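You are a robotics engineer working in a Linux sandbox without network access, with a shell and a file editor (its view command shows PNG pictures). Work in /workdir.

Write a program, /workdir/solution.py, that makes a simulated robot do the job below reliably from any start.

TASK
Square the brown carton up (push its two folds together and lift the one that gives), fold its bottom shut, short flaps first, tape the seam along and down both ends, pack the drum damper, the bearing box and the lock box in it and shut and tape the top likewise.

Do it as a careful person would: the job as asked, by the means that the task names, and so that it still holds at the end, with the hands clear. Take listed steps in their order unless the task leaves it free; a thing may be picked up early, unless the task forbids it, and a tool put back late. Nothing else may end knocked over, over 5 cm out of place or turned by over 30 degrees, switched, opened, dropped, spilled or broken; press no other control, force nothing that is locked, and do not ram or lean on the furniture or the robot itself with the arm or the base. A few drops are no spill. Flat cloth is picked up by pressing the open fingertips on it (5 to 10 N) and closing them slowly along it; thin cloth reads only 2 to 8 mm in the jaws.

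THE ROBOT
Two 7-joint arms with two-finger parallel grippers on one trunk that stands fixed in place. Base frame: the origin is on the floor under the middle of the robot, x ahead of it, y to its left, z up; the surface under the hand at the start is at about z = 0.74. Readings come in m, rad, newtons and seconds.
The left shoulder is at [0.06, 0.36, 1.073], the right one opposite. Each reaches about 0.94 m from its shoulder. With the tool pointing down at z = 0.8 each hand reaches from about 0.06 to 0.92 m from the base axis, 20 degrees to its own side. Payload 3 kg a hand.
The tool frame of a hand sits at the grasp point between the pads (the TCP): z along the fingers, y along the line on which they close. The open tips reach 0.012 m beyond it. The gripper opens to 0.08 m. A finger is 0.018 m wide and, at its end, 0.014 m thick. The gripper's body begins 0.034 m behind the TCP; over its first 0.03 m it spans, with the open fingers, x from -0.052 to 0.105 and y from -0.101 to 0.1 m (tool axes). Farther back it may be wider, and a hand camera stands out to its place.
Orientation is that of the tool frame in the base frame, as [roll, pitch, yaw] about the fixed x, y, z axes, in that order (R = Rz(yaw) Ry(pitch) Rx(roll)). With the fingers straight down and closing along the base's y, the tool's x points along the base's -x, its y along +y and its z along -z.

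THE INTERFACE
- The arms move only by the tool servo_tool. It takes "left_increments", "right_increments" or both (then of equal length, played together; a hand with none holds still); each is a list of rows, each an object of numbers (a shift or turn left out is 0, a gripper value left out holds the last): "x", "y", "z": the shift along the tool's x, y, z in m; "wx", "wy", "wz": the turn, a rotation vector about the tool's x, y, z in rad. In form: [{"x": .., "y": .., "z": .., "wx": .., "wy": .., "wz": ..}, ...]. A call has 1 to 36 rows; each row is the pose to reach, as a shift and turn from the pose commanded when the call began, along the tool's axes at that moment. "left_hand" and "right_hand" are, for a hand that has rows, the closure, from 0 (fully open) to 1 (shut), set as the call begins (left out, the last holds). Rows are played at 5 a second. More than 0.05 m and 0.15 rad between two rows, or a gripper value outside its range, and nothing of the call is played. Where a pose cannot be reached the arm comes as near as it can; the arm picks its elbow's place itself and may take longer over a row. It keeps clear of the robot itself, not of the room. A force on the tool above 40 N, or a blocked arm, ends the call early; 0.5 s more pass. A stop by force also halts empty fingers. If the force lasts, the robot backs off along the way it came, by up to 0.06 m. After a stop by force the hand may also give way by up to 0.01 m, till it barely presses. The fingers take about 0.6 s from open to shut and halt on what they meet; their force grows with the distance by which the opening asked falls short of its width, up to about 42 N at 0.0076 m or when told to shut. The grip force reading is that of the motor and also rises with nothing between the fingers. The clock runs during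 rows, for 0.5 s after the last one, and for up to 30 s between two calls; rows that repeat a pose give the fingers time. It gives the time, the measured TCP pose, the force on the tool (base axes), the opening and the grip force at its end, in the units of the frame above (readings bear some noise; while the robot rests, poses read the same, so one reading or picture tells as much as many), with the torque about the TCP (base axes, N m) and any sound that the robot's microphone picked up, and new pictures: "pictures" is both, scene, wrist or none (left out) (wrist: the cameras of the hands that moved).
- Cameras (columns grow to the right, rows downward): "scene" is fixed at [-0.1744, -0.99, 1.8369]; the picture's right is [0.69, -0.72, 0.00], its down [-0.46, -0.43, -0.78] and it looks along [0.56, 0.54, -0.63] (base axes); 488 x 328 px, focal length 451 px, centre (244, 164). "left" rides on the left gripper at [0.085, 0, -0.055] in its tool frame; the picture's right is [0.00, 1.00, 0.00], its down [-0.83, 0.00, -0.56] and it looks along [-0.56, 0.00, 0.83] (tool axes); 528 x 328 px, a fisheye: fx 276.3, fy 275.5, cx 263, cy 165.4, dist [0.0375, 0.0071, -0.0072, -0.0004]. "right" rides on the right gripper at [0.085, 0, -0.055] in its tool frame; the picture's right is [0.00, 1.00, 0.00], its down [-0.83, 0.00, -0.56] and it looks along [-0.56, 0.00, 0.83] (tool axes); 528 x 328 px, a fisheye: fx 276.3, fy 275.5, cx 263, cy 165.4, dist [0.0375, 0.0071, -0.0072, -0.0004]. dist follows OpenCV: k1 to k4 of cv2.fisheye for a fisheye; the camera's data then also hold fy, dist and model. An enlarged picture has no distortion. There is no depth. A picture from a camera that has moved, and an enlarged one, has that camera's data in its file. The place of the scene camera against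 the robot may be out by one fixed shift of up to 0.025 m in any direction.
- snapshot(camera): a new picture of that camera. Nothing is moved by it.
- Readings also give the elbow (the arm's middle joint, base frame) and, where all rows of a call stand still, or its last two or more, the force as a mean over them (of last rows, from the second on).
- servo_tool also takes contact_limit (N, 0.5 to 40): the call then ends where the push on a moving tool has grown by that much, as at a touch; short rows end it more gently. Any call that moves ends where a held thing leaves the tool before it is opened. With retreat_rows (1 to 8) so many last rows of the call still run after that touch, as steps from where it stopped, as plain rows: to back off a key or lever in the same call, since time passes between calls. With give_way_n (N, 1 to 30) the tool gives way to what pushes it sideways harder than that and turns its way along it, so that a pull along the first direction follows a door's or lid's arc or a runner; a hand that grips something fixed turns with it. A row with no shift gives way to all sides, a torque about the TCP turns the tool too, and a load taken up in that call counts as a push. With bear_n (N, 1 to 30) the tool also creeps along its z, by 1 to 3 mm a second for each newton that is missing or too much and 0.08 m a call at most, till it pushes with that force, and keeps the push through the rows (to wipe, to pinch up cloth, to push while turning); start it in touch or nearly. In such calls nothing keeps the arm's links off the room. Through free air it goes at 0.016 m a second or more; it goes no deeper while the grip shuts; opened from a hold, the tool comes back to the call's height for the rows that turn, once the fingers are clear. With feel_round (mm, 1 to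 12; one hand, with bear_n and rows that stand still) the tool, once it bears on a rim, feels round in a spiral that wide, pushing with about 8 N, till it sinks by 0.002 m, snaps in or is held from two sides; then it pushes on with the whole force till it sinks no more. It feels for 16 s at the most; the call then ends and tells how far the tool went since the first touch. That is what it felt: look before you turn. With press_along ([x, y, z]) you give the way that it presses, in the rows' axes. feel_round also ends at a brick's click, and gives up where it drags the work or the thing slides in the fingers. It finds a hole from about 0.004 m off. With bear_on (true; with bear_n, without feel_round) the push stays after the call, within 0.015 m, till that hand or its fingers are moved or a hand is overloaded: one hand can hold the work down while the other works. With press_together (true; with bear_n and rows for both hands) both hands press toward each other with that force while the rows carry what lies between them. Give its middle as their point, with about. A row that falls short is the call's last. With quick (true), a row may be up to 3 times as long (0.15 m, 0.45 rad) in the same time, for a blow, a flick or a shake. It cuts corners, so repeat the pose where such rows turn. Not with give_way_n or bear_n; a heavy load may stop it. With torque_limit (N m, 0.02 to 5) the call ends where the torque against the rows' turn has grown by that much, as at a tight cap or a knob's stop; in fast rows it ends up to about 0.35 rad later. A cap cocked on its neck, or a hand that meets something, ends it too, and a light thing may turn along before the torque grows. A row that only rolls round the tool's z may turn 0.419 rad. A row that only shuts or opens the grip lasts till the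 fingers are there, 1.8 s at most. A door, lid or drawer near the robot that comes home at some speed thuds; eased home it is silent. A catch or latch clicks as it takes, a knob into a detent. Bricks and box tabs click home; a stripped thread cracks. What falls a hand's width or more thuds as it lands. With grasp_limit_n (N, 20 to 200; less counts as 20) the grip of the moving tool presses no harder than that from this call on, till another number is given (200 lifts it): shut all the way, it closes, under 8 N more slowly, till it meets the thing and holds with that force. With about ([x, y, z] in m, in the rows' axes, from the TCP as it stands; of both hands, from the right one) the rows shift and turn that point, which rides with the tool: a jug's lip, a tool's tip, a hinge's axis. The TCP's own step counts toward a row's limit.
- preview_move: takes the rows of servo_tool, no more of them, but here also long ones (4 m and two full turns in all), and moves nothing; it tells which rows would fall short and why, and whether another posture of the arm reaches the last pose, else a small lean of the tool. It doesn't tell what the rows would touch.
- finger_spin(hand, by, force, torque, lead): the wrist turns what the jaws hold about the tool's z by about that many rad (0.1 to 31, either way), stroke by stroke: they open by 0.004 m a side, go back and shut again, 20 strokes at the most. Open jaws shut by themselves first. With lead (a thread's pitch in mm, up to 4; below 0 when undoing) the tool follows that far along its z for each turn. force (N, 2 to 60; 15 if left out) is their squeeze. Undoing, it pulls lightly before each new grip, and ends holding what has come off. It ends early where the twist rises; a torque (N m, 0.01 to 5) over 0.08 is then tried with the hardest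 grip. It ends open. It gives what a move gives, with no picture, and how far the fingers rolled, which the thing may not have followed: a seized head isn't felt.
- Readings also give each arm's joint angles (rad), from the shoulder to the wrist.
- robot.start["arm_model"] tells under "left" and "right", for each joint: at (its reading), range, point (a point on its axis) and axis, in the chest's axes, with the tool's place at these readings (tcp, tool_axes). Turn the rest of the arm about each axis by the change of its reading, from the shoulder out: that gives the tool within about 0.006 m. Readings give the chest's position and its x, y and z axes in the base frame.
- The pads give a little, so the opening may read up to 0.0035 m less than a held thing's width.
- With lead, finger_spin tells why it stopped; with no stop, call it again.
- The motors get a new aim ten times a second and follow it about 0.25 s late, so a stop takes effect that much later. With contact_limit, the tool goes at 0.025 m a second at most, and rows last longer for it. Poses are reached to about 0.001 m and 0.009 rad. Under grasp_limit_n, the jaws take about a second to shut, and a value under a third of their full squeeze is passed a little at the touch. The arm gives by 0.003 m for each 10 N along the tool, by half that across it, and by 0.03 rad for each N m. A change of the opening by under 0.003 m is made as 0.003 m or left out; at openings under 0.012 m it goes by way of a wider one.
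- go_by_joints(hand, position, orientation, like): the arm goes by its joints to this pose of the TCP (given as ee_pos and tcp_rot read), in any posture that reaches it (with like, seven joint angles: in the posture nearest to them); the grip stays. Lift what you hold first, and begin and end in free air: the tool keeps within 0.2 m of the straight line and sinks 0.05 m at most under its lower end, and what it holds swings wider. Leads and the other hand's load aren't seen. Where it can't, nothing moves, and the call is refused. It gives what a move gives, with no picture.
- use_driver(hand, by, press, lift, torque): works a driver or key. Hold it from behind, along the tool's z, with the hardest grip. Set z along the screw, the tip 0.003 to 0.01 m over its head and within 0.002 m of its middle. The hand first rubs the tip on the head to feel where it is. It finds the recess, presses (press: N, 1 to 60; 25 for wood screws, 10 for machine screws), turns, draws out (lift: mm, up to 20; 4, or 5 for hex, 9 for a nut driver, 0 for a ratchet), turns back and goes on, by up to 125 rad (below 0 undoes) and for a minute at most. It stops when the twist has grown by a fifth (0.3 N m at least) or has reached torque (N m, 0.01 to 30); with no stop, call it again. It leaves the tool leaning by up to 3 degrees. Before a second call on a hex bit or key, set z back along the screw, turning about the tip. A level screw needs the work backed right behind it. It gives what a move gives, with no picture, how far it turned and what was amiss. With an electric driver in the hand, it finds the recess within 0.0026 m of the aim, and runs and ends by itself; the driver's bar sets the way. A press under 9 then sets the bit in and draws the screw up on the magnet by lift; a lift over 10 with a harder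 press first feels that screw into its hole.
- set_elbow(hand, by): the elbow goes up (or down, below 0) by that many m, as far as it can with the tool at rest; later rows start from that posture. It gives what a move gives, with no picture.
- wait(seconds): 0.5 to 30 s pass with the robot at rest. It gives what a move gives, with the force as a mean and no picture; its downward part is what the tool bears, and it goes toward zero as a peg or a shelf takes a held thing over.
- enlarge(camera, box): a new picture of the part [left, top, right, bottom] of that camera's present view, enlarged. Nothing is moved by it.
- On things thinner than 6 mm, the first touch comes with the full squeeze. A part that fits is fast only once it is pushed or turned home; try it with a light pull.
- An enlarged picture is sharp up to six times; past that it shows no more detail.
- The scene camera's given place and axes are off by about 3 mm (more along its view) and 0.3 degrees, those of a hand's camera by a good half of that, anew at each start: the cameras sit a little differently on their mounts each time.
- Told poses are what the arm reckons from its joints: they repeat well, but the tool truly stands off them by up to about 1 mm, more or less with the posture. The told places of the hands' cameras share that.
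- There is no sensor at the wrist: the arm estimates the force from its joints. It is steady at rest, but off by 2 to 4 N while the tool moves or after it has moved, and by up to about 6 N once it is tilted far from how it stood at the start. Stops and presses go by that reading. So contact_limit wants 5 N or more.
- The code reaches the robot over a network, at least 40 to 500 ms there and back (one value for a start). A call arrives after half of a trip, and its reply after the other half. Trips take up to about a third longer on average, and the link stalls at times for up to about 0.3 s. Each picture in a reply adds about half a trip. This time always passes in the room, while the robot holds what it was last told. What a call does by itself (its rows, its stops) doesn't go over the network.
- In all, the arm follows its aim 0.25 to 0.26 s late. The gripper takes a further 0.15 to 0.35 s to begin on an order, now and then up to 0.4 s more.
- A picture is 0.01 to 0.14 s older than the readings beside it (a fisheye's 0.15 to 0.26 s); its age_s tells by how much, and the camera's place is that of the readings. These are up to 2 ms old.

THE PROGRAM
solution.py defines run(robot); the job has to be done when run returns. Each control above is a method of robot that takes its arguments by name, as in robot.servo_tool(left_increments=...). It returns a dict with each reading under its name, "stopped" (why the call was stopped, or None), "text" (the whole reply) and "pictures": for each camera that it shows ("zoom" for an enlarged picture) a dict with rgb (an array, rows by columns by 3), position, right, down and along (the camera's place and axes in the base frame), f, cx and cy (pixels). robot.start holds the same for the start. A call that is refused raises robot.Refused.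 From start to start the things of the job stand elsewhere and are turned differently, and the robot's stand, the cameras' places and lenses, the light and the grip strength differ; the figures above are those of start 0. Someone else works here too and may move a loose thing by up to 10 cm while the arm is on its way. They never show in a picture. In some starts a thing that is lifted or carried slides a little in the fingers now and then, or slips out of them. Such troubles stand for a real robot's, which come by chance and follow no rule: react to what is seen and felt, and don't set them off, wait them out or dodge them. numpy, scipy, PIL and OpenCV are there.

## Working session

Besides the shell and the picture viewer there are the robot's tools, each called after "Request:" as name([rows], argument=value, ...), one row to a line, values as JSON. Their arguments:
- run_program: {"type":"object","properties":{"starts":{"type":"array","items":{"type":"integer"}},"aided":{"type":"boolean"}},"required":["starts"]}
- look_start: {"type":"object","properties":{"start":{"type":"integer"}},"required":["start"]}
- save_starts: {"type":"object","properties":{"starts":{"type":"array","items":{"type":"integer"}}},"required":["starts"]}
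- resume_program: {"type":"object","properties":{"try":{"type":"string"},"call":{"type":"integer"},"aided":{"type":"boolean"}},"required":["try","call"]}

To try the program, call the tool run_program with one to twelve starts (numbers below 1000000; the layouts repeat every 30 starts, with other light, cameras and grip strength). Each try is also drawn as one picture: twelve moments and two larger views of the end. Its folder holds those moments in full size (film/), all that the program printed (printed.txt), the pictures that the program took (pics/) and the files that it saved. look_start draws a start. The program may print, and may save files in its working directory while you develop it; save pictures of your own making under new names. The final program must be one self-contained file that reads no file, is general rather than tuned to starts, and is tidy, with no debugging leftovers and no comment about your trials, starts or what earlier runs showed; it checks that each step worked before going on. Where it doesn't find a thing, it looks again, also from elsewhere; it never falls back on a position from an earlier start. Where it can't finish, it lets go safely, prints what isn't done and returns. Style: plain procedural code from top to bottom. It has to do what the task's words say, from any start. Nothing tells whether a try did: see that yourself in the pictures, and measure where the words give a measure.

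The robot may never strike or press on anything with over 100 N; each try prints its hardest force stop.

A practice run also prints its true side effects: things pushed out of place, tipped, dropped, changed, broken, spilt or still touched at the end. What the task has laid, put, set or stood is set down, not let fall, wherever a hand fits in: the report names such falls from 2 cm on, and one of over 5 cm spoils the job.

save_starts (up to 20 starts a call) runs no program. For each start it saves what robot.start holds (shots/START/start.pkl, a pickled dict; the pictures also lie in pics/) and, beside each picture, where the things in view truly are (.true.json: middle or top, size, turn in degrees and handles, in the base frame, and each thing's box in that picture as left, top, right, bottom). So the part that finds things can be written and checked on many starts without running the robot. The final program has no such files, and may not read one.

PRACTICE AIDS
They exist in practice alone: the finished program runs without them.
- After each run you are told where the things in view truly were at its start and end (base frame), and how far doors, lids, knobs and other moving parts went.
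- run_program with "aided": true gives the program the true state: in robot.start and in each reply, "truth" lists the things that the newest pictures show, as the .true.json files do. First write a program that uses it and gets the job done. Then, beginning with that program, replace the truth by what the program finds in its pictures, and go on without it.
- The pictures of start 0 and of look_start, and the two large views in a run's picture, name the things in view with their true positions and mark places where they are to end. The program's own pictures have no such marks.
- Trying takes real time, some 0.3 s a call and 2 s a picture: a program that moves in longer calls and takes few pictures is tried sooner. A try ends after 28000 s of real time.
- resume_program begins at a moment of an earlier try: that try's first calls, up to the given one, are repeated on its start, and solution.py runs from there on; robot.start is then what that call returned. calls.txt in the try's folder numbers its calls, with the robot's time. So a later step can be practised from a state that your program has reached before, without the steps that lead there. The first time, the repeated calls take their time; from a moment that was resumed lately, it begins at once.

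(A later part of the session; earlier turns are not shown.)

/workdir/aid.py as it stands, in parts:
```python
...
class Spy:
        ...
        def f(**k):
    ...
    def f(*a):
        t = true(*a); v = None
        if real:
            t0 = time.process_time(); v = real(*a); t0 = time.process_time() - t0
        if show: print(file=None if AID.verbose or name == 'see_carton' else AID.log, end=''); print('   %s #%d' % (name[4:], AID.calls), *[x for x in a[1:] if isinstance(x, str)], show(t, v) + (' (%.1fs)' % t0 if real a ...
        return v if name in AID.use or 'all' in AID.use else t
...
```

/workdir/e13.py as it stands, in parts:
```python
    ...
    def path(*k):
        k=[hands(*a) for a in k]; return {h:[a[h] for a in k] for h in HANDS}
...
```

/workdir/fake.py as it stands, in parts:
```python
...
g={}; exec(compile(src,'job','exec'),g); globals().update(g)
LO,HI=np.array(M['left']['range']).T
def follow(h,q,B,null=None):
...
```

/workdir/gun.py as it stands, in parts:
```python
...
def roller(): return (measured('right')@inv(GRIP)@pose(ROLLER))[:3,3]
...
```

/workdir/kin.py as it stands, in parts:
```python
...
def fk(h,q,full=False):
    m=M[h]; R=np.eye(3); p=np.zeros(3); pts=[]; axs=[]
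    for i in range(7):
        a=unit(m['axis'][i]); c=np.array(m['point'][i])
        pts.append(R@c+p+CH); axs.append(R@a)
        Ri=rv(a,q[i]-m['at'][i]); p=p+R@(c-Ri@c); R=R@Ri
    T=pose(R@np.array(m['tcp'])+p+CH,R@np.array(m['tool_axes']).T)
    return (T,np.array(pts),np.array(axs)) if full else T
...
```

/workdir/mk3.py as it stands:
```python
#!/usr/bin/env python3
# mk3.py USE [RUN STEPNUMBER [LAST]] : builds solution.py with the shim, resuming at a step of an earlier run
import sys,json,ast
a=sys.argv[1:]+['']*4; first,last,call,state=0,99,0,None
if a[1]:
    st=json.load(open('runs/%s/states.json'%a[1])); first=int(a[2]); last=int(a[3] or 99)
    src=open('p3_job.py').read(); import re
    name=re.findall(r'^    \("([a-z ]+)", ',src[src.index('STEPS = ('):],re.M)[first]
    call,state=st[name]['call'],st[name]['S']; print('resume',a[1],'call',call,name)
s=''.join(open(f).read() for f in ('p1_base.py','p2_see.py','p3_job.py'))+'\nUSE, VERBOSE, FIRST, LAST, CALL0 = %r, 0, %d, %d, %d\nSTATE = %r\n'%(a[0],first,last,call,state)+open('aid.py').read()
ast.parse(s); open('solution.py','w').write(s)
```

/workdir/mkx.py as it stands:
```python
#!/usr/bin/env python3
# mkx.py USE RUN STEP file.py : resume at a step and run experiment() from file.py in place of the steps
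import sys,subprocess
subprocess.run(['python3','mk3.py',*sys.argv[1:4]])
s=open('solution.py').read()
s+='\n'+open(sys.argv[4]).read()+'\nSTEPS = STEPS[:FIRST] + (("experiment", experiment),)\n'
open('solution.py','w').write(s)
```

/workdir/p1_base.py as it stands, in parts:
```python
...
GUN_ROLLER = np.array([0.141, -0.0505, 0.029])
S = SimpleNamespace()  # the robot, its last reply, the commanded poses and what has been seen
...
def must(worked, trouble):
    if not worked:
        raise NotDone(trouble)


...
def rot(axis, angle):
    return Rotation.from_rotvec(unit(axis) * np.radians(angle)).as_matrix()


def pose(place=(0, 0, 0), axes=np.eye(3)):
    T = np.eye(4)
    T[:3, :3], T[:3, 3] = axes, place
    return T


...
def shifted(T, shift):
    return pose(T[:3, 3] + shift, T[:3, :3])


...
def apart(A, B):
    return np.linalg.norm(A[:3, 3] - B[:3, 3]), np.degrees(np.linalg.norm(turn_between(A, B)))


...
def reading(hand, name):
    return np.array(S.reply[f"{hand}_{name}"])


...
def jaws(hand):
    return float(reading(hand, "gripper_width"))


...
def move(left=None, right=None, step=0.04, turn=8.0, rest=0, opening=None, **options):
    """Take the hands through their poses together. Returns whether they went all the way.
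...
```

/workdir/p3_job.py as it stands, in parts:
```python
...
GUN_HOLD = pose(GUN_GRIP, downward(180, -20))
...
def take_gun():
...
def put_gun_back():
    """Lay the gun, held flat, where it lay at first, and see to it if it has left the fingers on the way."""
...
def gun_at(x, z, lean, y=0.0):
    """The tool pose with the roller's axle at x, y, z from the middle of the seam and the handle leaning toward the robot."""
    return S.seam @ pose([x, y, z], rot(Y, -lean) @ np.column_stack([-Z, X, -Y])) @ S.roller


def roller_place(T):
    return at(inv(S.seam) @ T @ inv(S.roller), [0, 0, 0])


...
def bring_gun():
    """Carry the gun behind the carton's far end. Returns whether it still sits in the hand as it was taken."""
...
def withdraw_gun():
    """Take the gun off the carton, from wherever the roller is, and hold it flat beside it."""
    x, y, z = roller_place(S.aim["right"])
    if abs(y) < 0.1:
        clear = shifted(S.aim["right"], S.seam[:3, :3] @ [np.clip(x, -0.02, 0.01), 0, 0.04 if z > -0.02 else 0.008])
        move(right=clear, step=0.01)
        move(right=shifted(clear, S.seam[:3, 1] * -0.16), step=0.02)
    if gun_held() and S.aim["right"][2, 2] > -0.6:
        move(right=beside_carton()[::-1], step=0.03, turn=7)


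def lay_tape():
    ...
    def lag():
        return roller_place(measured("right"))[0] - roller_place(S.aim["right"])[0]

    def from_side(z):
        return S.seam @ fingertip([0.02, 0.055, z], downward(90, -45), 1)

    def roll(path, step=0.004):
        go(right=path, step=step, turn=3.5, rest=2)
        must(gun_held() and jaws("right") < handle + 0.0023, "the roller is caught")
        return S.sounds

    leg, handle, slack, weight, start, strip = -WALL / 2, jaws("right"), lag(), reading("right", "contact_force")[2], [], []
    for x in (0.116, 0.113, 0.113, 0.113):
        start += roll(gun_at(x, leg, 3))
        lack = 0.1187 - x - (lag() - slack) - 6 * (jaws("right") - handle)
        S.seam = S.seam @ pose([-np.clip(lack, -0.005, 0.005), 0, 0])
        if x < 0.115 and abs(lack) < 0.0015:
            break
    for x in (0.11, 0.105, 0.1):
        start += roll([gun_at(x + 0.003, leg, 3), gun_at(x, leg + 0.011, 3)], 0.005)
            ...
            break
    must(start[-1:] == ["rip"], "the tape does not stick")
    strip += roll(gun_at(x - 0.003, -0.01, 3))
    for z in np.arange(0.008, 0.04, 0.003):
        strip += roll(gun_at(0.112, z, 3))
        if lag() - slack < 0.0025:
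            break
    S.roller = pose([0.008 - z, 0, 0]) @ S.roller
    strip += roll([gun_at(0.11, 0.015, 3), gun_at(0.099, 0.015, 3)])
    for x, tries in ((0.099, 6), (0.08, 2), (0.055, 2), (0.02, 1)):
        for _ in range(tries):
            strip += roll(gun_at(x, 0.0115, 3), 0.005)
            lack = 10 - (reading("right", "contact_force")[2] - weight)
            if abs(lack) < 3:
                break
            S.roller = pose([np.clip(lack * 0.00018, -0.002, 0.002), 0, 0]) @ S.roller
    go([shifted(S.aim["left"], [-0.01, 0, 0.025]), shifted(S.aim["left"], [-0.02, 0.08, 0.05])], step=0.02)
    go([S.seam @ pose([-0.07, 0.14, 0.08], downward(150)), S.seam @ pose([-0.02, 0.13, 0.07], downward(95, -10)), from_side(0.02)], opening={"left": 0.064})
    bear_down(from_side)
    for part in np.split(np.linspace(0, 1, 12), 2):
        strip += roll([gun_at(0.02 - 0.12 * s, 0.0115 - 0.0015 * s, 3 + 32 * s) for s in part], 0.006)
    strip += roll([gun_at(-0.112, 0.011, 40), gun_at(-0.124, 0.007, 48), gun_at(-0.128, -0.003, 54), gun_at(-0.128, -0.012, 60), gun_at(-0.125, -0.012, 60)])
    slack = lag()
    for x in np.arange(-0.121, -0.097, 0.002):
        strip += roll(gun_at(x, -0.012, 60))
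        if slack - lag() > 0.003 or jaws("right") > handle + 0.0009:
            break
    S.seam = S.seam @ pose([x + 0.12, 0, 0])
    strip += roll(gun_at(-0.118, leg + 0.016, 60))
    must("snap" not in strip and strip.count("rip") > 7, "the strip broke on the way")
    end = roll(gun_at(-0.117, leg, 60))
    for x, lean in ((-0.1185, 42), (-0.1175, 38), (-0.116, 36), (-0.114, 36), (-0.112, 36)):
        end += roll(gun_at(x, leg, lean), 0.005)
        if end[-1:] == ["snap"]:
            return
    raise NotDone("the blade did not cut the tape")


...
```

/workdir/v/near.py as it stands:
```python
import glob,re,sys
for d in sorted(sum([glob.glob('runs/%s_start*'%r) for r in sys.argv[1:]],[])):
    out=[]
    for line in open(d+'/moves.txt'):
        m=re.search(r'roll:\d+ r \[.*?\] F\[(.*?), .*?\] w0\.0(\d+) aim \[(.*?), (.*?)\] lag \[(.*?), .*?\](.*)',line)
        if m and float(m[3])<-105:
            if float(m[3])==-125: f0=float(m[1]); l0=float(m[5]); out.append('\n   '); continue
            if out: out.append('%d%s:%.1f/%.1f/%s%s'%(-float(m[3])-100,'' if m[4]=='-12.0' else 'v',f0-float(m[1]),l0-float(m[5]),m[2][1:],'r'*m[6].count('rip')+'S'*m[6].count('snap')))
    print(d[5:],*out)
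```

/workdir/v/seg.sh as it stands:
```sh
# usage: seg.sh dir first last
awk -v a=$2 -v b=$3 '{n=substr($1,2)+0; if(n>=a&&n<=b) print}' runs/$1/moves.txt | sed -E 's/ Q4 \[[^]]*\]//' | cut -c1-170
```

```bash
cd /workdir; cat > v/lean.py <<'E'
import sys; sys.path.insert(0,'.')
from fake import *
for sx,sy,rimz,q0 in ((0.645,-0.08,0.917,[-0.04,-0.32,0.45,2.76,2.0,1.07,-0.08]),(0.645,-0.095,0.917,[0.09,-0.3,0.34,2.75,1.99,1.04,-0.09]),(0.66,-0.06,0.917,[0.09,-0.3,0.34,2.75,1.99,1.04,-0.09]),(0.645,-0.09,0.843,[0.04,-0.08,0.36,2.75,2.06,1.08,-0.33])):
    S.seam=pose([sx,sy,rimz+0.0018]); S.roller=pose(-GUN_ROLLER)@GUN_HOLD
    q=np.array(q0); print(sx,sy,rimz)
    for x,z,L in ((-.112,.011,40),(-.124,.007,48),(-.128,-.003,54),(-.128,-.012,62),(-.128,-.012,70),(-.128,-.012,76),(-.128,-.012,82),(-.118,-.012,82),(-.118,-.05,82),(-.118,-.05,76),(-.118,-.05,42)):
        T=gun_at(x,z,L); q=follow('right',q,T); print('  ',x,z,L,np.round(q,2).tolist(),round(apart(fk('right',q),T)[0],4),np.round(T[:3,3],3))
print(np.round(HI,2),np.round(LO,2))
E
python3 v/lean.py
```

```text
0.645 -0.08 0.917
   -0.112 0.011 40 [-0.05, -0.42, 0.41, 2.7, 1.86, 1.09, 0.16] 0.0 [ 0.442 -0.08   1.091]
   -0.124 0.007 48 [-0.01, -0.5, 0.43, 2.82, 1.99, 1.1, -0.04] 0.0 [ 0.408 -0.08   1.072]
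   -0.128 -0.003 54 [0.01, -0.51, 0.45, 2.89, 2.1, 1.12, -0.23] 0.0 [ 0.389 -0.08   1.05 ]
   -0.128 -0.012 62 [0.01, -0.47, 0.49, 2.96, 2.22, 1.17, -0.49] 0.0 [ 0.372 -0.08   1.022]
   -0.128 -0.012 70 [0.0, -0.42, 0.52, 3.01, 2.32, 1.24, -0.73] 0.0 [ 0.357 -0.08   1.001]
   -0.128 -0.012 76 [-0.02, -0.35, 0.54, 3.03, 2.37, 1.3, -0.93] 0.0 [ 0.349 -0.08   0.983]
   -0.128 -0.012 82 [0.04, -0.23, 0.45, 3.03, 2.38, 1.36, -1.15] 0.0 [ 0.341 -0.08   0.965]
   -0.118 -0.012 82 [0.03, -0.2, 0.44, 3.01, 2.35, 1.36, -1.16] 0.0 [ 0.351 -0.08   0.965]
   -0.118 -0.05 82 [-0.02, 0.01, 0.43, 2.96, 2.32, 1.4, -1.31] 0.0 [ 0.351 -0.08   0.927]
   -0.118 -0.05 76 [-0.0, -0.11, 0.44, 2.96, 2.32, 1.33, -1.11] 0.0 [ 0.359 -0.08   0.945]
   -0.118 -0.05 42 [0.0, -0.28, 0.39, 2.75, 1.96, 1.08, -0.09] 0.0 [ 0.43  -0.08   1.026]
0.645 -0.095 0.917
   -0.112 0.011 40 [0.06, -0.42, 0.27, 2.71, 1.8, 1.07, 0.15] 0.0 [ 0.442 -0.095  1.091]
   -0.124 0.007 48 [0.09, -0.5, 0.29, 2.83, 1.93, 1.07, -0.05] 0.0 [ 0.408 -0.095  1.072]
   -0.128 -0.003 54 [0.1, -0.51, 0.31, 2.91, 2.03, 1.09, -0.25] 0.0 [ 0.389 -0.095  1.05 ]
   -0.128 -0.012 62 [0.1, -0.47, 0.34, 2.97, 2.15, 1.15, -0.51] 0.0 [ 0.372 -0.095  1.022]
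   -0.128 -0.012 70 [0.09, -0.42, 0.36, 3.02, 2.25, 1.22, -0.75] 0.0 [ 0.357 -0.095  1.001]
   -0.128 -0.012 76 [0.31, -0.32, 0.12, 3.04, 2.26, 1.23, -0.99] 0.0 [ 0.349 -0.095  0.983]
   -0.128 -0.012 82 [0.74, -0.23, -0.36, 3.04, 2.25, 1.25, -1.24] 0.0 [ 0.341 -0.095  0.965]
   -0.118 -0.012 82 [0.73, -0.21, -0.37, 3.01, 2.24, 1.26, -1.23] 0.0 [ 0.351 -0.095  0.965]
   -0.118 -0.05 82 [0.74, -0.0, -0.39, 2.98, 2.26, 1.42, -1.31] 0.0 [ 0.351 -0.095  0.927]
   -0.118 -0.05 76 [0.74, -0.11, -0.38, 2.97, 2.23, 1.28, -1.15] 0.0 [ 0.359 -0.095  0.945]
   -0.118 -0.05 42 [0.74, -0.3, -0.38, 2.75, 1.86, 0.91, -0.15] 0.0 [ 0.43  -0.095  1.026]
0.66 -0.06 0.917
   -0.112 0.011 40 [0.08, -0.33, 0.33, 2.63, 1.87, 1.0, 0.13] 0.0 [ 0.457 -0.06   1.091]
   -0.124 0.007 48 [0.11, -0.4, 0.35, 2.74, 2.01, 1.01, -0.08] 0.0 [ 0.423 -0.06   1.072]
   -0.128 -0.003 54 [0.12, -0.4, 0.38, 2.81, 2.12, 1.04, -0.28] 0.0 [ 0.404 -0.06   1.05 ]
   -0.128 -0.012 62 [0.12, -0.36, 0.4, 2.88, 2.24, 1.09, -0.54] 0.0 [ 0.387 -0.06   1.022]
   -0.128 -0.012 70 [0.11, -0.32, 0.43, 2.92, 2.34, 1.17, -0.79] 0.0 [ 0.372 -0.06   1.001]
   -0.128 -0.012 76 [0.1, -0.25, 0.44, 2.95, 2.39, 1.24, -0.98] 0.0 [ 0.364 -0.06   0.983]
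   -0.128 -0.012 82 [0.08, -0.16, 0.45, 2.96, 2.41, 1.32, -1.17] 0.0 [ 0.356 -0.06   0.965]
   -0.118 -0.012 82 [0.07, -0.13, 0.44, 2.93, 2.39, 1.32, -1.17] 0.0 [ 0.366 -0.06   0.965]
   -0.118 -0.05 82 [0.04, 0.05, 0.42, 2.9, 2.36, 1.37, -1.32] 0.0 [ 0.366 -0.06   0.927]
   -0.118 -0.05 76 [0.05, -0.05, 0.43, 2.89, 2.35, 1.29, -1.12] 0.0 [ 0.374 -0.06   0.945]
   -0.118 -0.05 42 [0.04, -0.21, 0.39, 2.68, 1.99, 1.03, -0.11] 0.0 [ 0.445 -0.06   1.026]
0.645 -0.09 0.843
   -0.112 0.011 40 [0.02, -0.23, 0.32, 2.72, 1.91, 1.08, -0.08] 0.0 [ 0.442 -0.09   1.017]
   -0.124 0.007 48 [0.04, -0.27, 0.34, 2.83, 2.04, 1.11, -0.31] 0.0 [ 0.408 -0.09   0.998]
   -0.128 -0.003 54 [0.05, -0.23, 0.36, 2.89, 2.13, 1.15, -0.52] 0.0 [ 0.389 -0.09   0.976]
   -0.128 -0.012 62 [0.04, -0.14, 0.37, 2.93, 2.22, 1.23, -0.8] 0.0 [ 0.372 -0.09   0.948]
   -0.128 -0.012 70 [0.03, -0.04, 0.37, 2.95, 2.26, 1.32, -1.06] 0.0 [ 0.357 -0.09   0.927]
   -0.128 -0.012 76 [0.01, 0.06, 0.36, 2.96, 2.27, 1.39, -1.25] 0.0 [ 0.349 -0.09   0.909]
   -0.128 -0.012 82 [0.0, 0.18, 0.33, 2.94, 2.25, 1.46, -1.45] 0.0 [ 0.341 -0.09   0.891]
   -0.118 -0.012 82 [-0.0, 0.19, 0.33, 2.92, 2.24, 1.45, -1.44] 0.0 [ 0.351 -0.09   0.891]
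   -0.118 -0.05 82 [-0.01, 0.38, 0.29, 2.85, 2.19, 1.48, -1.56] 0.0 [ 0.351 -0.09   0.853]
   -0.118 -0.05 76 [-0.01, 0.27, 0.32, 2.87, 2.21, 1.41, -1.38] 0.0 [ 0.359 -0.09   0.871]
   -0.118 -0.05 42 [-0.01, -0.05, 0.35, 2.74, 2.0, 1.11, -0.34] 0.0 [ 0.43  -0.09   0.952]
[2.86 1.73 2.86 3.04 2.86 3.12 2.08] [-2.86 -1.73 -2.86  0.1  -2.86 -0.58 -3.65]
```

```bash
cd /workdir; python3 - <<'E'
s=open('p3_job.py').read()
def rep(a,b):
    global s
    assert s.count(a)==1,(a,s.count(a)); s=s.replace(a,b)
rep('''        clear = shifted(S.aim["right"], S.seam[:3, :3] @ [np.clip(x, -0.02, 0.01), 0, 0.04 if z > -0.02 else 0.008])
        move(right=clear, step=0.01)
        move(right=shifted(clear, S.seam[:3, 1] * -0.16), step=0.02)
''','''        clear = x + np.clip(x, -0.02, 0.01), z + (0.04 if z > -0.02 else 0.008), np.interp(x, (-0.1, 0.02), (38, 3))
        move(right=gun_at(*clear, y), step=0.01, turn=5)
        move(right=gun_at(*clear, -0.16), step=0.02)
''')
rep("strip += roll([gun_at(0.11, 0.015, 3), gun_at(0.099, 0.015, 3)])","strip += roll([gun_at(0.111, 0.019, 3), gun_at(0.099, 0.019, 3)])")
rep("gun_at(-0.128, -0.012, 60), gun_at(-0.125, -0.012, 60)])","gun_at(-0.128, -0.012, 60)])\n    strip += roll([gun_at(-0.127, -0.012, 75), gun_at(-0.124, -0.012, 75)])")
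rep("roll(gun_at(x, -0.012, 60))","roll(gun_at(x, -0.012, 75))")
rep("roll(gun_at(-0.118, leg + 0.016, 60))","roll(gun_at(-0.118, leg + 0.016, 75))")
rep("roll(gun_at(-0.117, leg, 60))","roll(gun_at(-0.117, leg, 75))")
open('p3_job.py','w').write(s)
E
sed -i 's/if float(m\[3\])==-125:/if float(m[3]) in (-125,-124):/; s/if m and float(m\[3\])<-105:/if m and float(m[3])<-96 and float(m[4])<-10:/' v/near.py
cat > v/rolls.sh <<'E'
d=${1:-$(ls -d runs/* | tail -1)}; echo $d; grep "tape #\|  ! " $d/seen.txt | cut -c1-200; grep "roll:" $d/moves.txt | sed -E 's/ Q4 \[[^]]*\]//; s/t[0-9]+ roll:[0-9]+ r \[[^]]*\]//' | cut -c1-150 | head -${2:-40}
E
chmod +x v/rolls.sh; python3 mk3.py all 063_start61 5 6
```

```text
resume 063_start61 call 121 taping the bottom
```

Request:
resume_program(try="063_start61", call=121, aided=true)

```text
start 61: the program ran to its end; ended at 1525 s after 588 calls; force stops 0; side effects: none; picture: runs/066_start61/film.png
truly, at the start (base frame, m): drum damper middle [0.715, 0.014, 0.753], turned -8.0 degrees; brown carton inside top [0.702, -0.159, 0.818], turned -121.0 degrees; bearing box middle [0.693, 0.201, 0.752], turned -69.0 degrees; lock box middle [0.84, 0.207, 0.759], turned -35.0 degrees; brown carton right bottom flap middle [0.575, -0.293, 0.744], turned to -0.0 degrees (shut 90.0, open 0.0); brown carton back bottom flap middle [0.587, -0.265, 0.751], turned to 0.0 degrees (shut 90.0, open 0.0); brown carton right wall middle [0.648, -0.337, 0.744], turned to 2.0 degrees (shut 90.0, open 0.0); brown carton back wall middle [0.663, -0.311, 0.751], turned to 178.0 degrees (shut 90.0, open 0.0); brown carton right top flap middle [0.721, -0.38, 0.744], turned to -0.0 degrees (shut 90.0, open 0.0); brown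 carton back top flap middle [0.74, -0.356, 0.751], turned to 0.0 degrees (shut 90.0, open 0.0); brown carton front bottom flap middle [0.664, -0.137, 0.742], turned to 0.0 degrees (shut 90.0, open 0.0); brown carton left bottom flap middle [0.683, -0.113, 0.748], turned to 0.0 degrees (shut 90.0, open 0.0); brown carton left wall middle [0.756, -0.156, 0.748], turned to 2.0 degrees (shut 90.0, open 0.0); red tape gun middle [0.752, -0.517, 0.769], turned -8.0 degrees; brown carton front top flap middle [0.816, -0.228, 0.742], turned to 0.0 degrees (shut 90.0, open 0.0); brown carton left top flap middle [0.828, -0.2, 0.748], turned to 0.0 degrees (shut 90.0, open 0.0)
truly, at the end (base frame, m): brown carton middle [0.664, -0.006, 0.866], turned -176.0 degrees; drum damper middle [0.69, 0.311, 0.753], turned 1.0 degrees; brown carton inside top [0.67, -0.083, 0.911], turned -176.0 degrees; bearing box middle [0.689, 0.22, 0.752], turned 90.0 degrees; lock box middle [0.724, 0.4, 0.759], turned 0.0 degrees; brown carton right bottom flap middle [0.6, -0.089, 0.913], turned to 89.7 degrees (shut 90.0, open 0.0); brown carton back bottom flap middle [0.669, -0.122, 0.917], turned to 89.5 degrees (shut 90.0, open 0.0); brown carton front bottom flap middle [0.667, -0.044, 0.917], turned to 90.0 degrees (shut 90.0, open 0.0); brown carton right wall middle [0.562, -0.091, 0.866], turned to 88.7 degrees (shut 90.0, open 0.0); brown carton left bottom flap middle [0.737, -0.077, 0.913], turned to 89.7 degrees (shut 90.0, open 0.0); brown carton back wall middle [0.672, -0.16, 0.866], turned to 91.3 degrees (shut 90.0, open 0.0); brown carton right top flap middle [0.562, -0.091, 0.782], turned to -0.0 degrees (shut 90.0, open 0.0); brown carton left wall middle [0.775,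 -0.075, 0.866], turned to 88.7 degrees (shut 90.0, open 0.0); brown carton back top flap middle [0.672, -0.159, 0.778], turned to 1.5 degrees (shut 90.0, open 0.0); brown carton front top flap middle [0.664, -0.007, 0.778], turned to 0.5 degrees (shut 90.0, open 0.0); brown carton left top flap middle [0.775, -0.075, 0.782], turned to 0.0 degrees (shut 90.0, open 0.0)
truly, parts that move: brown carton right bottom flap turns from 90 (shut) to 0 (open) degrees: -0 at the start, -0 to 90 on the way, 89.7 at the end; brown carton back bottom flap turns from 90 (shut) to 0 (open) degrees: 0 at the start, 0 to 90 on the way, 89.5 at the end; brown carton right wall turns from 90 (shut) to 0 (open) degrees: 2 at the start, 2 to 88.7 on the way, 88.7 at the end; brown carton back wall turns from 90 (shut) to 0 (open) degrees: 178 at the start, 91.3 to 178 on the way, 91.3 at the end; brown carton right top flap turns from 90 (shut) to 0 (open) degrees: -0 at the start, -0 to -0 on the way, -0 at the end; brown carton back top flap turns from 90 (shut) to 0 (open) degrees: 0 at the start, 0 to 2.2 on the way, 1.5 at the end; brown carton front bottom flap turns from 90 (shut) to 0 (open) degrees: 0 at the start, 0 to 90.3 on the way, 90 at the end; brown carton left bottom flap turns from 90 (shut) to 0 (open) degrees: 0 at the start, 0 to 90 on the way, 89.7 at the end
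Taping the bottom anew: the roller is caught.
Folding the flaps anew: a hand was held up (it fell short).
Taping the bottom anew: the roller is caught.
Taping the bottom anew: the roller is caught.
Taping the bottom anew: the roller is caught.
Taping the bottom anew: the roller is caught.
Taping the bottom anew: the roller is caught.
Taping the bottom anew: the roller is caught.
Stopped: the tape does not hold the bottom shut. Not done: taping the bottom.
```

```bash
cd /workdir; v/rolls.sh; python3 mk3.py all 063_start71 5 6
```

```text
runs/066_start61
  ! #197 short [('left', [0.5873, -0.0833, 0.9633], [0.0059, 0.5857])] []
#138  F[3.0, -2.6, -4.3] w0.0221 aim [116.0, -50.5] lag [2.4, -0.9] L12
#139  F[5.5, -1.4, -4.1] w0.0221 aim [113.0, -50.5] lag [3.9, -0.9] L12
#140  F[4.6, -2.4, -4.2] w0.0222 aim [113.0, -50.5] lag [4.0, -1.0] L12
#141  F[5.0, -1.5, -2.9] w0.0226 aim [110.0, -39.5] lag [4.0, -1.7] L12
#142  F[4.4, -2.2, -4.3] w0.0232 aim [105.0, -39.5] lag [4.2, -1.1] L12 heard: rip
#143  F[4.7, -3.0, -3.3] w0.0236 aim [102.0, -10.0] lag [4.4, -1.7] L12 heard: rip, rip
#144  F[1.4, -3.1, -1.9] w0.0225 aim [112.0, 8.0] lag [1.0, -0.5] L11
#145  F[2.0, -2.1, -3.8] w0.0221 aim [99.0, 19.0] lag [-0.6, -0.8] L11
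#146  F[3.1, -2.6, 7.8] w0.0221 aim [99.0, 11.5] lag [-0.5, 4.8] L10 heard: rip
#147  F[2.7, -2.2, 7.8] w0.0221 aim [80.0, 11.5] lag [0.1, 4.6] L11 heard: rip
#148  F[1.8, -1.8, 8.6] w0.0221 aim [55.0, 11.5] lag [-0.2, 4.7] L11 heard: rip
#149  F[2.5, -2.0, 8.0] w0.0221 aim [20.0, 11.5] lag [0.2, 4.4] L11 heard: rip
#153  F[2.4, -2.7, 6.3] w0.0221 aim [-34.5, 10.8] lag [2.6, 4.6] L16 heard: rip, rip
#154  F[0.5, -2.3, 3.6] w0.0221 aim [-100.0, 10.0] lag [2.7, 3.8] L16 heard: rip, rip, rip, rip
#155  F[0.8, -3.3, -3.0] w0.0221 aim [-128.0, -12.0] lag [0.6, 1.0] L17
#156  F[-0.1, -3.3, -2.5] w0.0221 aim [-124.0, -12.0] lag [-0.6, -0.8] L16
#157  F[0.4, -4.1, -3.8] w0.0221 aim [-121.0, -12.0] lag [-0.8, 0.3] L16
#158  F[-0.6, -3.9, -2.8] w0.0221 aim [-119.0, -12.0] lag [-1.4, -0.9] L16
#159  F[-3.7, -3.4, -2.2] w0.0221 aim [-117.0, -12.0] lag [-1.9, -1.7] L16 heard: rip
#160  F[-4.6, -3.2, -1.4] w0.0223 aim [-115.0, -12.0] lag [-2.6, -1.9] L16
#161  F[-5.1, -3.0, -2.2] w0.0226 aim [-113.0, -12.0] lag [-3.0, -2.2] L16 heard: rip
#162  F[-6.4, -2.7, -3.1] w0.0229 aim [-111.0, -12.0] lag [-2.9, -2.8] L16
#163  F[-6.1, -2.8, -3.3] w0.0232 aim [-109.0, -12.0] lag [-3.7, -3.1] L16
#164  F[-3.1, -1.2, -2.6] w0.0237 aim [-118.0, -34.5] lag [-3.1, -2.7] L16 heard: rip
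#165  F[-3.3, -3.2, -0.5] w0.0238 aim [-117.0, -50.5] lag [-3.0, -2.1] L16
#166  F[0.7, -2.0, -3.3] w0.0238 aim [-118.5, -50.5] lag [0.0, 0.2] L16
#167  F[-6.4, -1.9, 0.0] w0.0238 aim [-117.5, -50.5] lag [-3.7, -0.5] L16
#168  F[-10.2, -3.1, 3.6] w0.0241 aim [-116.0, -50.5] lag [-5.3, 0.5] L15
#169  F[-10.7, -2.8, 5.2] w0.0244 aim [-114.0, -50.5] lag [-5.5, 1.1] L15
#234  F[3.5, -2.5, -2.7] w0.0221 aim [116.0, -50.5] lag [1.2, 0.4] L11
#235  F[4.3, -2.8, -3.3] w0.0221 aim [113.0, -50.5] lag [2.8, 0.9] L11
#236  F[5.1, -2.6, -3.3] w0.0223 aim [113.0, -50.5] lag [2.8, 0.4] L11
#237  F[4.6, -1.3, -3.6] w0.0226 aim [110.0, -39.5] lag [2.8, 0.4] L11
#238  F[4.8, -2.2, -3.6] w0.0231 aim [105.0, -39.5] lag [3.3, 0.8] L11 heard: rip
#239  F[3.7, -2.0, -4.2] w0.0236 aim [102.0, -10.0] lag [3.0, 0.1] L11 heard: rip, rip
#240  F[2.2, -2.1, -0.6] w0.0222 aim [112.0, 8.0] lag [-0.3, 2.1] L11
#241  F[2.2, -3.6, -2.4] w0.0221 aim [99.0, 19.0] lag [-1.4, 1.3] L11
#242  F[1.8, -2.5, 6.1] w0.0221 aim [99.0, 11.5] lag [-1.7, 5.6] L11 heard: rip
#243  F[2.5, -1.9, 6.8] w0.0221 aim [80.0, 11.5] lag [-0.2, 5.2] L11 heard: rip
#244  F[2.3, -2.5, 6.8] w0.0221 aim [55.0, 11.5] lag [-0.8, 5.5] L10 heard: rip
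resume 063_start71 call 135 taping the bottom
```

```bash
cd /workdir; v/seg.sh 066_start61 174 199
```

```text
#174 t375 withdraw_gun:1282 r [0.6352, -0.3736, 0.8052] F[1.0, -1.0, -5.0] w0.0221
#176 t378 tape_seam:1380 l [0.6547, 0.0808, 1.0753] F[-1.0, -2.0, -0.0] w0.0638
#177 t380 put_gun_back:1230 r [0.708, -0.5286, 0.7835] F[-0.0, 0.0, -5.0] w0.0221
#178 t382 put_gun_back:1232 r [0.7077, -0.5286, 0.7701] F[2.0, -1.0, 2.0] w0.0221
#179 t385 set_jaws:222 r [0.7067, -0.5282, 0.7708] F[0.0, 0.0, 1.0] w0.0480
#180 t387 lift_to:247 r [0.708, -0.528, 0.94] F[0.0, -1.0, -1.0] w0.0480
#181 t389 find_gun:1164 r [0.647, -0.5022, 0.9668] F[0.0, 0.0, -0.0] w0.0800
#184 t396 stand_by:580 l [0.6166, 0.1112, 1.0951] F[1.0, 0.0, 0.0] w0.0798 r [0.6149, -0.2703, 1.0994] F[0.0, 0.0, -1.0] w0.0800
#188 t399 fold_long_flap:1037 l [0.6617, 0.0186, 1.0526] F[-1.0, 0.0, 0.0] w0.0638
#189 t401 fold_long_flap:1038 l [0.6604, -0.0015, 0.9573] F[-1.0, -0.0, 1.0] w0.0638
#190 t406 fold_long_flap:1039 l [0.6615, -0.0467, 0.9332] F[-0.0, 0.0, 7.0] w0.0638
#191 t408 fold_long_flap:1037 r [0.7084, -0.1891, 1.0569] F[0.0, -1.0, -0.0] w0.0640
#192 t409 fold_long_flap:1038 r [0.7075, -0.1688, 0.9644] F[1.0, -2.0, 1.0] w0.0640
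#193 t414 fold_long_flap:1039 r [0.7082, -0.1217, 0.9354] F[-0.0, -1.0, 4.0] w0.0639
#194 t416 fold_long_flaps:1061 l [0.6611, -0.008, 0.9761] F[-0.0, -1.0, 0.0] w0.0638
#195 t417 fold_long_flaps:1062 l [0.6211, 0.032, 1.0255] F[-2.0, -2.0, 1.0] w0.0638
#196 t421 fold_long_flaps:1063 l [0.5886, -0.0528, 1.0262] F[-0.0, -2.0, 0.0] w0.0798
#197 t425 fold_long_flaps:1064 l [0.5882, -0.0817, 0.9577] F[1.0, -1.0, -0.0] w0.0798
#198 t426 back_off:252 l [0.5632, -0.0816, 1.0184] F[0.0, -3.0, -1.0] w0.0798 r [0.7072, -0.1514, 0.991] F[1.0, -2.0, -1.0] w0.0640
#199 t427 lift_to:247 l [0.5631, -0.0815, 1.0508] F[0.0, -1.0, -1.0] w0.0798 r [0.7073, -0.1511, 1.0493] F[0.0, -2.0, 0.0] w0.0640
```

```bash
cd /workdir; python3 - <<'E'
import glob,re,numpy as np
z=[]
for d in sorted(glob.glob('runs/06[023]_start*')):
    row=[]
    for l in open(d+'/moves.txt'):
        if 'stand_by:' in l:
            for h,a in re.findall(r' ([lr]) \[([^\]]*)\] F',l):
                v=(float(a.split(',')[2])-1.1)*1000; z.append(v)
                if abs(v)>1.8: row.append('%s%s:%.1f'%(l.split()[0],h,v))
    if row: print(d[5:],*row[:12])
print(len(z),np.round(np.percentile(z,[1,10,50,90,99]),1))
E
```

```text
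060_start63 #369r:-1.8
060_start72 #203r:-2.0 #214r:-1.8
060_start74 #266l:-2.6
060_start76 #364l:-2.0
062_start79 #81r:-2.3
681 [-1.7 -1.  -0.1  0.7  1.4]
```

```bash
cd /workdir; python3 - <<'E'
s=open('p3_job.py').read()
def rep(a,b):
    global s
    assert s.count(a)==1,(a,s.count(a)); s=s.replace(a,b)
rep('''        if slack - lag() > 0.003 or jaws("right") > handle + 0.0009:
            break
    S.seam = S.seam @ pose([x + 0.12, 0, 0])
    strip += roll(gun_at(-0.118, leg + 0.016, 75))
    must("snap" not in strip and strip.count("rip") > 7, "the strip broke on the way")
    end = roll(gun_at(-0.117, leg, 75))
''','''        if "rip" in S.sounds or slack - lag() > 0.003 or jaws("right") > handle + 0.0007:
            break
    allow_for_twist(-0.12)
    strip += roll(gun_at(-0.1175, leg + 0.016, 75))
    must("snap" not in strip and strip.count("rip") > 7, "the strip broke on the way")
    allow_for_twist(-0.118)
    end = roll(gun_at(-0.1165, leg, 75))
    allow_for_twist(-0.117)
''')
rep('''    leg, handle, slack, weight''','''    def allow_for_twist(x):
        """Reckon with the gun's nose having sunk in the jaws, and with the roller's aim being at x."""
        S.roller = pose(S.roller[:3, 3], rot(Z, 2800 * (jaws("right") - handle)) @ GUN_HOLD[:3, :3])
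        S.seam = S.seam @ pose([roller_place(S.aim["right"])[0] - x, 0, 0])

    leg, handle, slack, weight''')
rep('jaws("right") < handle + 0.0023','jaws("right") < handle + 0.0027')
open('p3_job.py','w').write(s)
E
python3 - <<'E'
import sys; sys.path.insert(0,'/workdir')
import os; os.chdir('/workdir')
from fake import *
S.seam=pose([0.66,-0.08,0.92]); S.roller=pose(-GUN_ROLLER)@GUN_HOLD
T=gun_at(-0.118,-0.012,75); S.roller=pose(S.roller[:3,3],rot(Z,3)@GUN_HOLD[:3,:3]); print(np.round(g['roller_place'](T),4))
E
python3 mk3.py all 063_start71 5 6
```

```text
[-0.1224 -0.     -0.0206]
resume 063_start71 call 135 taping the bottom
```

Request:
resume_program(try="063_start71", call=135, aided=true)

```text
start 71: the program ran to its end; ended at 515 s after 135 calls; force stops 0; side effects: none; picture: runs/067_start71/film.png
truly, at the start (base frame, m): brown carton middle [0.717, -0.159, 0.742], turned -111.0 degrees; drum damper middle [0.785, 0.017, 0.753], turned -6.0 degrees; brown carton inside top [0.675, -0.143, 0.818], turned -111.0 degrees; bearing box middle [0.704, 0.188, 0.752], turned -74.0 degrees; lock box middle [0.861, 0.111, 0.759], turned -16.0 degrees; brown carton back bottom flap middle [0.581, -0.268, 0.751], turned to 0.0 degrees (shut 90.0, open 0.0); brown carton right bottom flap middle [0.574, -0.298, 0.744], turned to -0.0 degrees (shut 90.0, open 0.0); brown carton back wall middle [0.664, -0.299, 0.751], turned to 178.0 degrees (shut 90.0, open 0.0); brown carton right wall middle [0.654, -0.328, 0.744], turned to 2.0 degrees (shut 90.0, open 0.0); brown carton front bottom flap middle [0.634, -0.128, 0.742], turned to 0.0 degrees (shut 90.0, open 0.0); brown carton back top flap middle [0.747, -0.331, 0.751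], turned to 0.0 degrees (shut 90.0, open 0.0); brown carton right top flap middle [0.733, -0.357, 0.744], turned to -0.0 degrees (shut 90.0, open 0.0); brown carton left bottom flap middle [0.648, -0.101, 0.748], turned to 0.0 degrees (shut 90.0, open 0.0); brown carton left wall middle [0.728, -0.131, 0.748], turned to 2.0 degrees (shut 90.0, open 0.0); brown carton front top flap middle [0.8, -0.19, 0.742], turned to 0.0 degrees (shut 90.0, open 0.0); brown carton left top flap middle [0.807, -0.161, 0.748], turned to 0.0 degrees (shut 90.0, open 0.0)
truly, at the end (base frame, m): brown carton middle [0.659, 0.011, 0.866], turned 179.0 degrees; drum damper middle [0.722, 0.301, 0.753], turned 0.0 degrees; brown carton inside top [0.658, -0.066, 0.911], turned 179.0 degrees; bearing box middle [0.721, 0.211, 0.752], turned -90.0 degrees; lock box middle [0.721, 0.391, 0.759], turned 0.0 degrees; brown carton back bottom flap middle [0.656, -0.105, 0.917], turned to 89.9 degrees (shut 90.0, open 0.0); brown carton front bottom flap middle [0.659, -0.027, 0.917], turned to 90.3 degrees (shut 90.0, open 0.0); brown carton back wall middle [0.655, -0.143, 0.866], turned to 90.6 degrees (shut 90.0, open 0.0); brown carton right bottom flap middle [0.589, -0.065, 0.913], turned to 90.0 degrees (shut 90.0, open 0.0); brown carton left bottom flap middle [0.726, -0.067, 0.913], turned to 90.0 degrees (shut 90.0, open 0.0); brown carton right wall middle [0.55, -0.064, 0.866], turned to 89.4 degrees (shut 90.0, open 0.0); brown carton left wall middle [0.764, -0.068, 0.866], turned to 89.4 degrees (shut 90.0, open 0.0); brown carton back top flap middle [0.655, -0.143, 0.778], turned to 0.5 degrees (shut 90.0, open 0.0); brown carton front top flap middle [0.659, 0.01, 0.778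], turned to 1.3 degrees (shut 90.0, open 0.0); brown carton right top flap middle [0.55, -0.064, 0.782], turned to -0.0 degrees (shut 90.0, open 0.0); brown carton left top flap middle [0.764, -0.068, 0.782], turned to 0.0 degrees (shut 90.0, open 0.0)
truly, parts that move: brown carton back bottom flap turns from 90 (shut) to 0 (open) degrees: 0 at the start, -0.1 to 90.2 on the way, 89.9 at the end; brown carton right bottom flap turns from 90 (shut) to 0 (open) degrees: -0 at the start, -0 to 118.1 on the way, 90 at the end; brown carton back wall turns from 90 (shut) to 0 (open) degrees: 178 at the start, 45 to 178 on the way, 90.6 at the end; brown carton right wall turns from 90 (shut) to 0 (open) degrees: 2 at the start, 2 to 135 on the way, 89.4 at the end; brown carton front bottom flap turns from 90 (shut) to 0 (open) degrees: 0 at the start, 0 to 90.3 on the way, 90.3 at the end; brown carton back top flap turns from 90 (shut) to 0 (open) degrees: 0 at the start, -0.1 to 4.6 on the way, 0.5 at the end; brown carton right top flap turns from 90 (shut) to 0 (open) degrees: -0 at the start, -0 to -0 on the way, -0 at the end; brown carton left bottom flap turns from 90 (shut) to 0 (open) degrees: 0 at the start, 0 to 116.7 on the way, 90 at the end
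Taping the bottom anew: the tape does not stick.
The carton is packed and taped at the bottom and the top.
```

```bash
cd /workdir; v/rolls.sh
```

```text
runs/067_start71
   tape #270 True ###############............. ###############............. 
#154  F[0.4, -1.0, -3.6] w0.0220 aim [116.0, -50.5] lag [2.8, 0.8] L11
#155  F[2.0, -0.9, -4.0] w0.0220 aim [113.0, -50.5] lag [4.0, 0.8] L11
#156  F[2.1, -2.0, -5.4] w0.0224 aim [110.0, -39.5] lag [4.5, 0.5] L11
#157  F[1.9, -0.9, -5.2] w0.0227 aim [105.0, -39.5] lag [4.7, 0.2] L11
#158  F[2.0, -0.9, -5.5] w0.0233 aim [100.0, -39.5] lag [4.3, 0.4] L11
#208  F[1.4, -0.5, -4.1] w0.0220 aim [116.0, -50.5] lag [2.7, 0.5] L11
#209  F[2.6, -0.7, -3.6] w0.0221 aim [113.0, -50.5] lag [3.7, -0.1] L11
#210  F[2.1, 0.0, -4.0] w0.0224 aim [110.0, -39.5] lag [4.3, 0.6] L11
#211  F[1.4, -0.5, -5.7] w0.0229 aim [105.0, -39.5] lag [4.4, -0.1] L11
#212  F[4.8, -1.2, -6.5] w0.0234 aim [100.0, -39.5] lag [4.7, -0.3] L11 heard: rip
#213  F[2.5, -0.5, -4.3] w0.0238 aim [97.0, -10.0] lag [4.6, -0.1] L11 heard: rip
#214  F[-1.6, -1.2, -4.3] w0.0220 aim [112.0, 8.0] lag [-0.2, 0.7] L11
#215  F[0.3, -1.2, -2.9] w0.0220 aim [99.0, 19.0] lag [-1.0, 0.7] L11
#216  F[0.9, -0.1, 2.6] w0.0220 aim [99.0, 11.5] lag [-0.9, 2.8] L10 heard: rip
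#217  F[-0.1, 0.4, 5.6] w0.0220 aim [99.0, 11.5] lag [-1.2, 3.2] L10
#218  F[2.0, -1.8, 3.5] w0.0220 aim [80.0, 11.5] lag [-0.6, 3.4] L10 heard: rip
#219  F[0.7, -0.9, 3.7] w0.0220 aim [55.0, 11.5] lag [-0.0, 3.4] L10 heard: rip
#220  F[0.4, -1.7, 5.5] w0.0220 aim [20.0, 11.5] lag [-0.7, 3.3] L10 heard: rip
#229  F[1.5, -1.3, 5.3] w0.0220 aim [-34.5, 10.8] lag [1.2, 3.8] L9 heard: rip, rip, rip
#230  F[-0.1, -0.8, 4.6] w0.0220 aim [-100.0, 10.0] lag [1.5, 3.5] L9 heard: rip, rip, rip, rip
#231  F[-0.9, -1.6, -2.6] w0.0220 aim [-128.0, -12.0] lag [-1.7, -0.1] L9
#232  F[-1.2, -0.9, -4.5] w0.0220 aim [-124.0, -12.0] lag [-1.7, -0.2] L9
#233  F[-4.8, -1.4, -4.4] w0.0220 aim [-121.0, -12.0] lag [-2.3, -0.8] L10 heard: rip
#234  F[-5.1, -0.2, -2.7] w0.0222 aim [-117.5, -34.5] lag [-3.2, -1.0] L9 heard: rip
#235  F[-5.1, -0.7, -2.2] w0.0224 aim [-116.5, -50.5] lag [-3.7, -2.0] L8 heard: rip
#236  F[-2.8, -0.7, -4.0] w0.0231 aim [-118.5, -50.5] lag [-0.8, 1.1] L9
#237  F[-2.4, -0.4, -2.5] w0.0231 aim [-117.5, -50.5] lag [-1.5, 0.1] L9
#238  F[-2.9, -0.8, -3.0] w0.0231 aim [-116.0, -50.5] lag [-1.1, 0.1] L9
#239  F[-5.2, -0.6, -2.6] w0.0231 aim [-114.0, -50.5] lag [-3.2, 0.3] L9 heard: snap
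```

```bash
cd /workdir; cat > x5.py <<'E'
def experiment():
    S.gun_home = None
    for _ in range(4):
        take_gun()
        if bring_gun(): break
        withdraw_gun(); put_gun_back()
    handle = jaws("right")
    def G(x, z, lean, y=0, side=0):
        return S.seam @ pose([x, y, z], rot(X, side) @ rot(Y, -lean) @ np.column_stack([-Z, X, -Y])) @ S.roller
    def trial(name, f, steps=9, step=0.004):
        move(right=shifted(S.aim["right"], [0.03, 0, 0]), step=0.01)
        T = f(0); move(right=shifted(T, [0.012, 0, 0]), step=0.015, rest=2); move(right=T, step=0.004, rest=1)
        out = []
        for k in range(1, steps + 1):
            move(right=f(k), step=step, rest=1)
            out.append('%.0f/%d%s' % (reading("right", "contact_force")[0], round((jaws("right") - handle) * 1e4), ''.join(w[0] for w in S.sounds)))
            if "rip" in S.sounds and k > 1 and 'r' in out[-2] or jaws("right") > handle + 0.002: break
        print(name, *out)
    d = 0.0025
    trial('inplace', lambda k: G(0.118 - d * k, -0.045, 3))
    trial('up', lambda k: G(0.118 - d * k, -0.052 + 0.005 * k, 3))
    trial('down', lambda k: G(0.118 - d * k, -0.012 - 0.005 * k, 3))
    trial('up lean10', lambda k: G(0.118 - d * k, -0.052 + 0.005 * k, 10))
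    trial('up lean-8', lambda k: G(0.118 - d * k, -0.052 + 0.005 * k, -8))
    trial('up right', lambda k: G(0.118 - d * k, -0.052 + 0.005 * k, 3, 0.008 - 0.002 * k))
    trial('up left', lambda k: G(0.118 - d * k, -0.052 + 0.005 * k, 3, -0.008 + 0.002 * k))
    trial('up side+10', lambda k: G(0.118 - d * k, -0.052 + 0.005 * k, 3, 0, 10))
    trial('up side-10', lambda k: G(0.118 - d * k, -0.052 + 0.005 * k, 3, 0, -10))
    trial('poke', lambda k: G(0.118 - (0.004 + 0.0025 * k) * (k % 2), -0.045, 3), 7, 0.03)
    trial('fast up', lambda k: G(0.118 - 0.007 * k, -0.052 + 0.014 * k, 3), 3, 0.03)
    move(right=shifted(S.aim["right"], [0.03, 0, 0]), step=0.01)
E
python3 mkx.py all 063_start71 5 x5.py
```

```text
resume 063_start71 call 135 taping the bottom
```

Request:
resume_program(try="063_start71", call=135, aided=true)

```text
start 71: the program ran to its end; ended at 446 s after 142 calls; force stops 0; side effects: wj carton back bottom is still touched; wj carton front bottom is still touched; wj gun is still touched; picture: runs/068_start71/film.png
truly, at the start (base frame, m): brown carton middle [0.717, -0.159, 0.742], turned -111.0 degrees; drum damper middle [0.785, 0.017, 0.753], turned -6.0 degrees; brown carton inside top [0.675, -0.143, 0.818], turned -111.0 degrees; bearing box middle [0.704, 0.188, 0.752], turned -74.0 degrees; lock box middle [0.861, 0.111, 0.759], turned -16.0 degrees; brown carton back bottom flap middle [0.581, -0.268, 0.751], turned to 0.0 degrees (shut 90.0, open 0.0); brown carton right bottom flap middle [0.574, -0.298, 0.744], turned to -0.0 degrees (shut 90.0, open 0.0); brown carton back wall middle [0.664, -0.299, 0.751], turned to 178.0 degrees (shut 90.0, open 0.0); brown carton right wall middle [0.654,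 -0.328, 0.744], turned to 2.0 degrees (shut 90.0, open 0.0); brown carton front bottom flap middle [0.634, -0.128, 0.742], turned to 0.0 degrees (shut 90.0, open 0.0); brown carton back top flap middle [0.747, -0.331, 0.751], turned to 0.0 degrees (shut 90.0, open 0.0); brown carton right top flap middle [0.733, -0.357, 0.744], turned to -0.0 degrees (shut 90.0, open 0.0); brown carton left bottom flap middle [0.648, -0.101, 0.748], turned to 0.0 degrees (shut 90.0, open 0.0); brown carton left wall middle [0.728, -0.131, 0.748], turned to 2.0 degrees (shut 90.0, open 0.0); brown carton front top flap middle [0.8, -0.19, 0.742], turned to 0.0 degrees (shut 90.0, open 0.0); brown carton left top flap middle [0.807, -0.161, 0.748], turned to 0.0 degrees (shut 90.0, open 0.0)
truly, at the end (base frame, m): brown carton middle [0.656, 0.008, 0.866], turned 179.0 degrees; drum damper middle [0.722, 0.301, 0.753], turned 0.0 degrees; brown carton inside top [0.655, -0.069, 0.911], turned 179.0 degrees; bearing box middle [0.721, 0.211, 0.752], turned -90.0 degrees; lock box middle [0.721, 0.391, 0.759], turned 0.0 degrees; brown carton right bottom flap middle [0.586, -0.068, 0.913], turned to 89.7 degrees (shut 90.0, open 0.0); brown carton right wall middle [0.548, -0.068, 0.866], turned to 89.5 degrees (shut 90.0, open 0.0); brown carton front bottom flap middle [0.656, -0.03, 0.917], turned to 90.0 degrees (shut 90.0, open 0.0); brown carton back bottom flap middle [0.654, -0.108, 0.917], turned to 90.0 degrees (shut 90.0, open 0.0); red tape gun middle [0.828, -0.065, 1.03], turned 10.0 degrees; brown carton back wall middle [0.654, -0.146, 0.866], turned to 90.5 degrees (shut 90.0, open 0.0); brown carton left bottom flap middle [0.724, -0.069, 0.913], turned to 89.7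 degrees (shut 90.0, open 0.0); brown carton right top flap middle [0.548, -0.068, 0.781], turned to -0.0 degrees (shut 90.0, open 0.0); brown carton left wall middle [0.762, -0.07, 0.866], turned to 89.5 degrees (shut 90.0, open 0.0); brown carton back top flap middle [0.654, -0.145, 0.778], turned to 1.2 degrees (shut 90.0, open 0.0); brown carton left top flap middle [0.762, -0.07, 0.782], turned to 0.0 degrees (shut 90.0, open 0.0)
truly, parts that move: brown carton back bottom flap turns from 90 (shut) to 0 (open) degrees: 0 at the start, 0 to 90 on the way, 90 at the end; brown carton right bottom flap turns from 90 (shut) to 0 (open) degrees: -0 at the start, -0 to 89.7 on the way, 89.7 at the end; brown carton back wall turns from 90 (shut) to 0 (open) degrees: 178 at the start, 90.4 to 178 on the way, 90.5 at the end; brown carton right wall turns from 90 (shut) to 0 (open) degrees: 2 at the start, 2 to 89.6 on the way, 89.5 at the end; brown carton front bottom flap turns from 90 (shut) to 0 (open) degrees: 0 at the start, 0 to 90 on the way, 90 at the end; brown carton back top flap turns from 90 (shut) to 0 (open) degrees: 0 at the start, 0 to 1.5 on the way, 1.2 at the end; brown carton right top flap turns from 90 (shut) to 0 (open) degrees: -0 at the start, -0 to -0 on the way, -0 at the end; brown carton left bottom flap turns from 90 (shut) to 0 (open) degrees: 0 at the start, 0 to 89.7 on the way, 89.7 at the end
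inplace 3/0 3/0 3/2 3/4 3/7 4/9 4/11r 4/13 4/17
up -0/0 2/0 2/2 3/4 2/6 3/7 4/11 3/14 4/15
down 2/0 3/0 3/1 3/4 3/6 4/7 4/11 3/13 4/17
up lean10 0/0 2/0 2/1 3/4 3/5 4/7 3/10 3/11r 4/15
up lean-8 1/0 3/1 3/4 3/6 3/7 2/11 3/13 4/17 3/19
up right 1/0 3/0 3/2 3/4 3/6 3/7 2/11 3/13 2/15
up left 1/0 2/0 3/1 2/4 3/6 3/7 2/10 3/11 2/15
up side+10 -0/0 2/0 2/1 3/4 3/5 4/7 4/9 3/11 3/14
up side-10 1/0 1/0 3/1 3/4 3/5 3/7 3/10 3/11 2/15
poke 4/0 -1/0 2/4 -1/0 2/7 -3/0 2/11
fast up -0/0 3/5 3/11
The carton is packed and taped at the bottom and the top.
```

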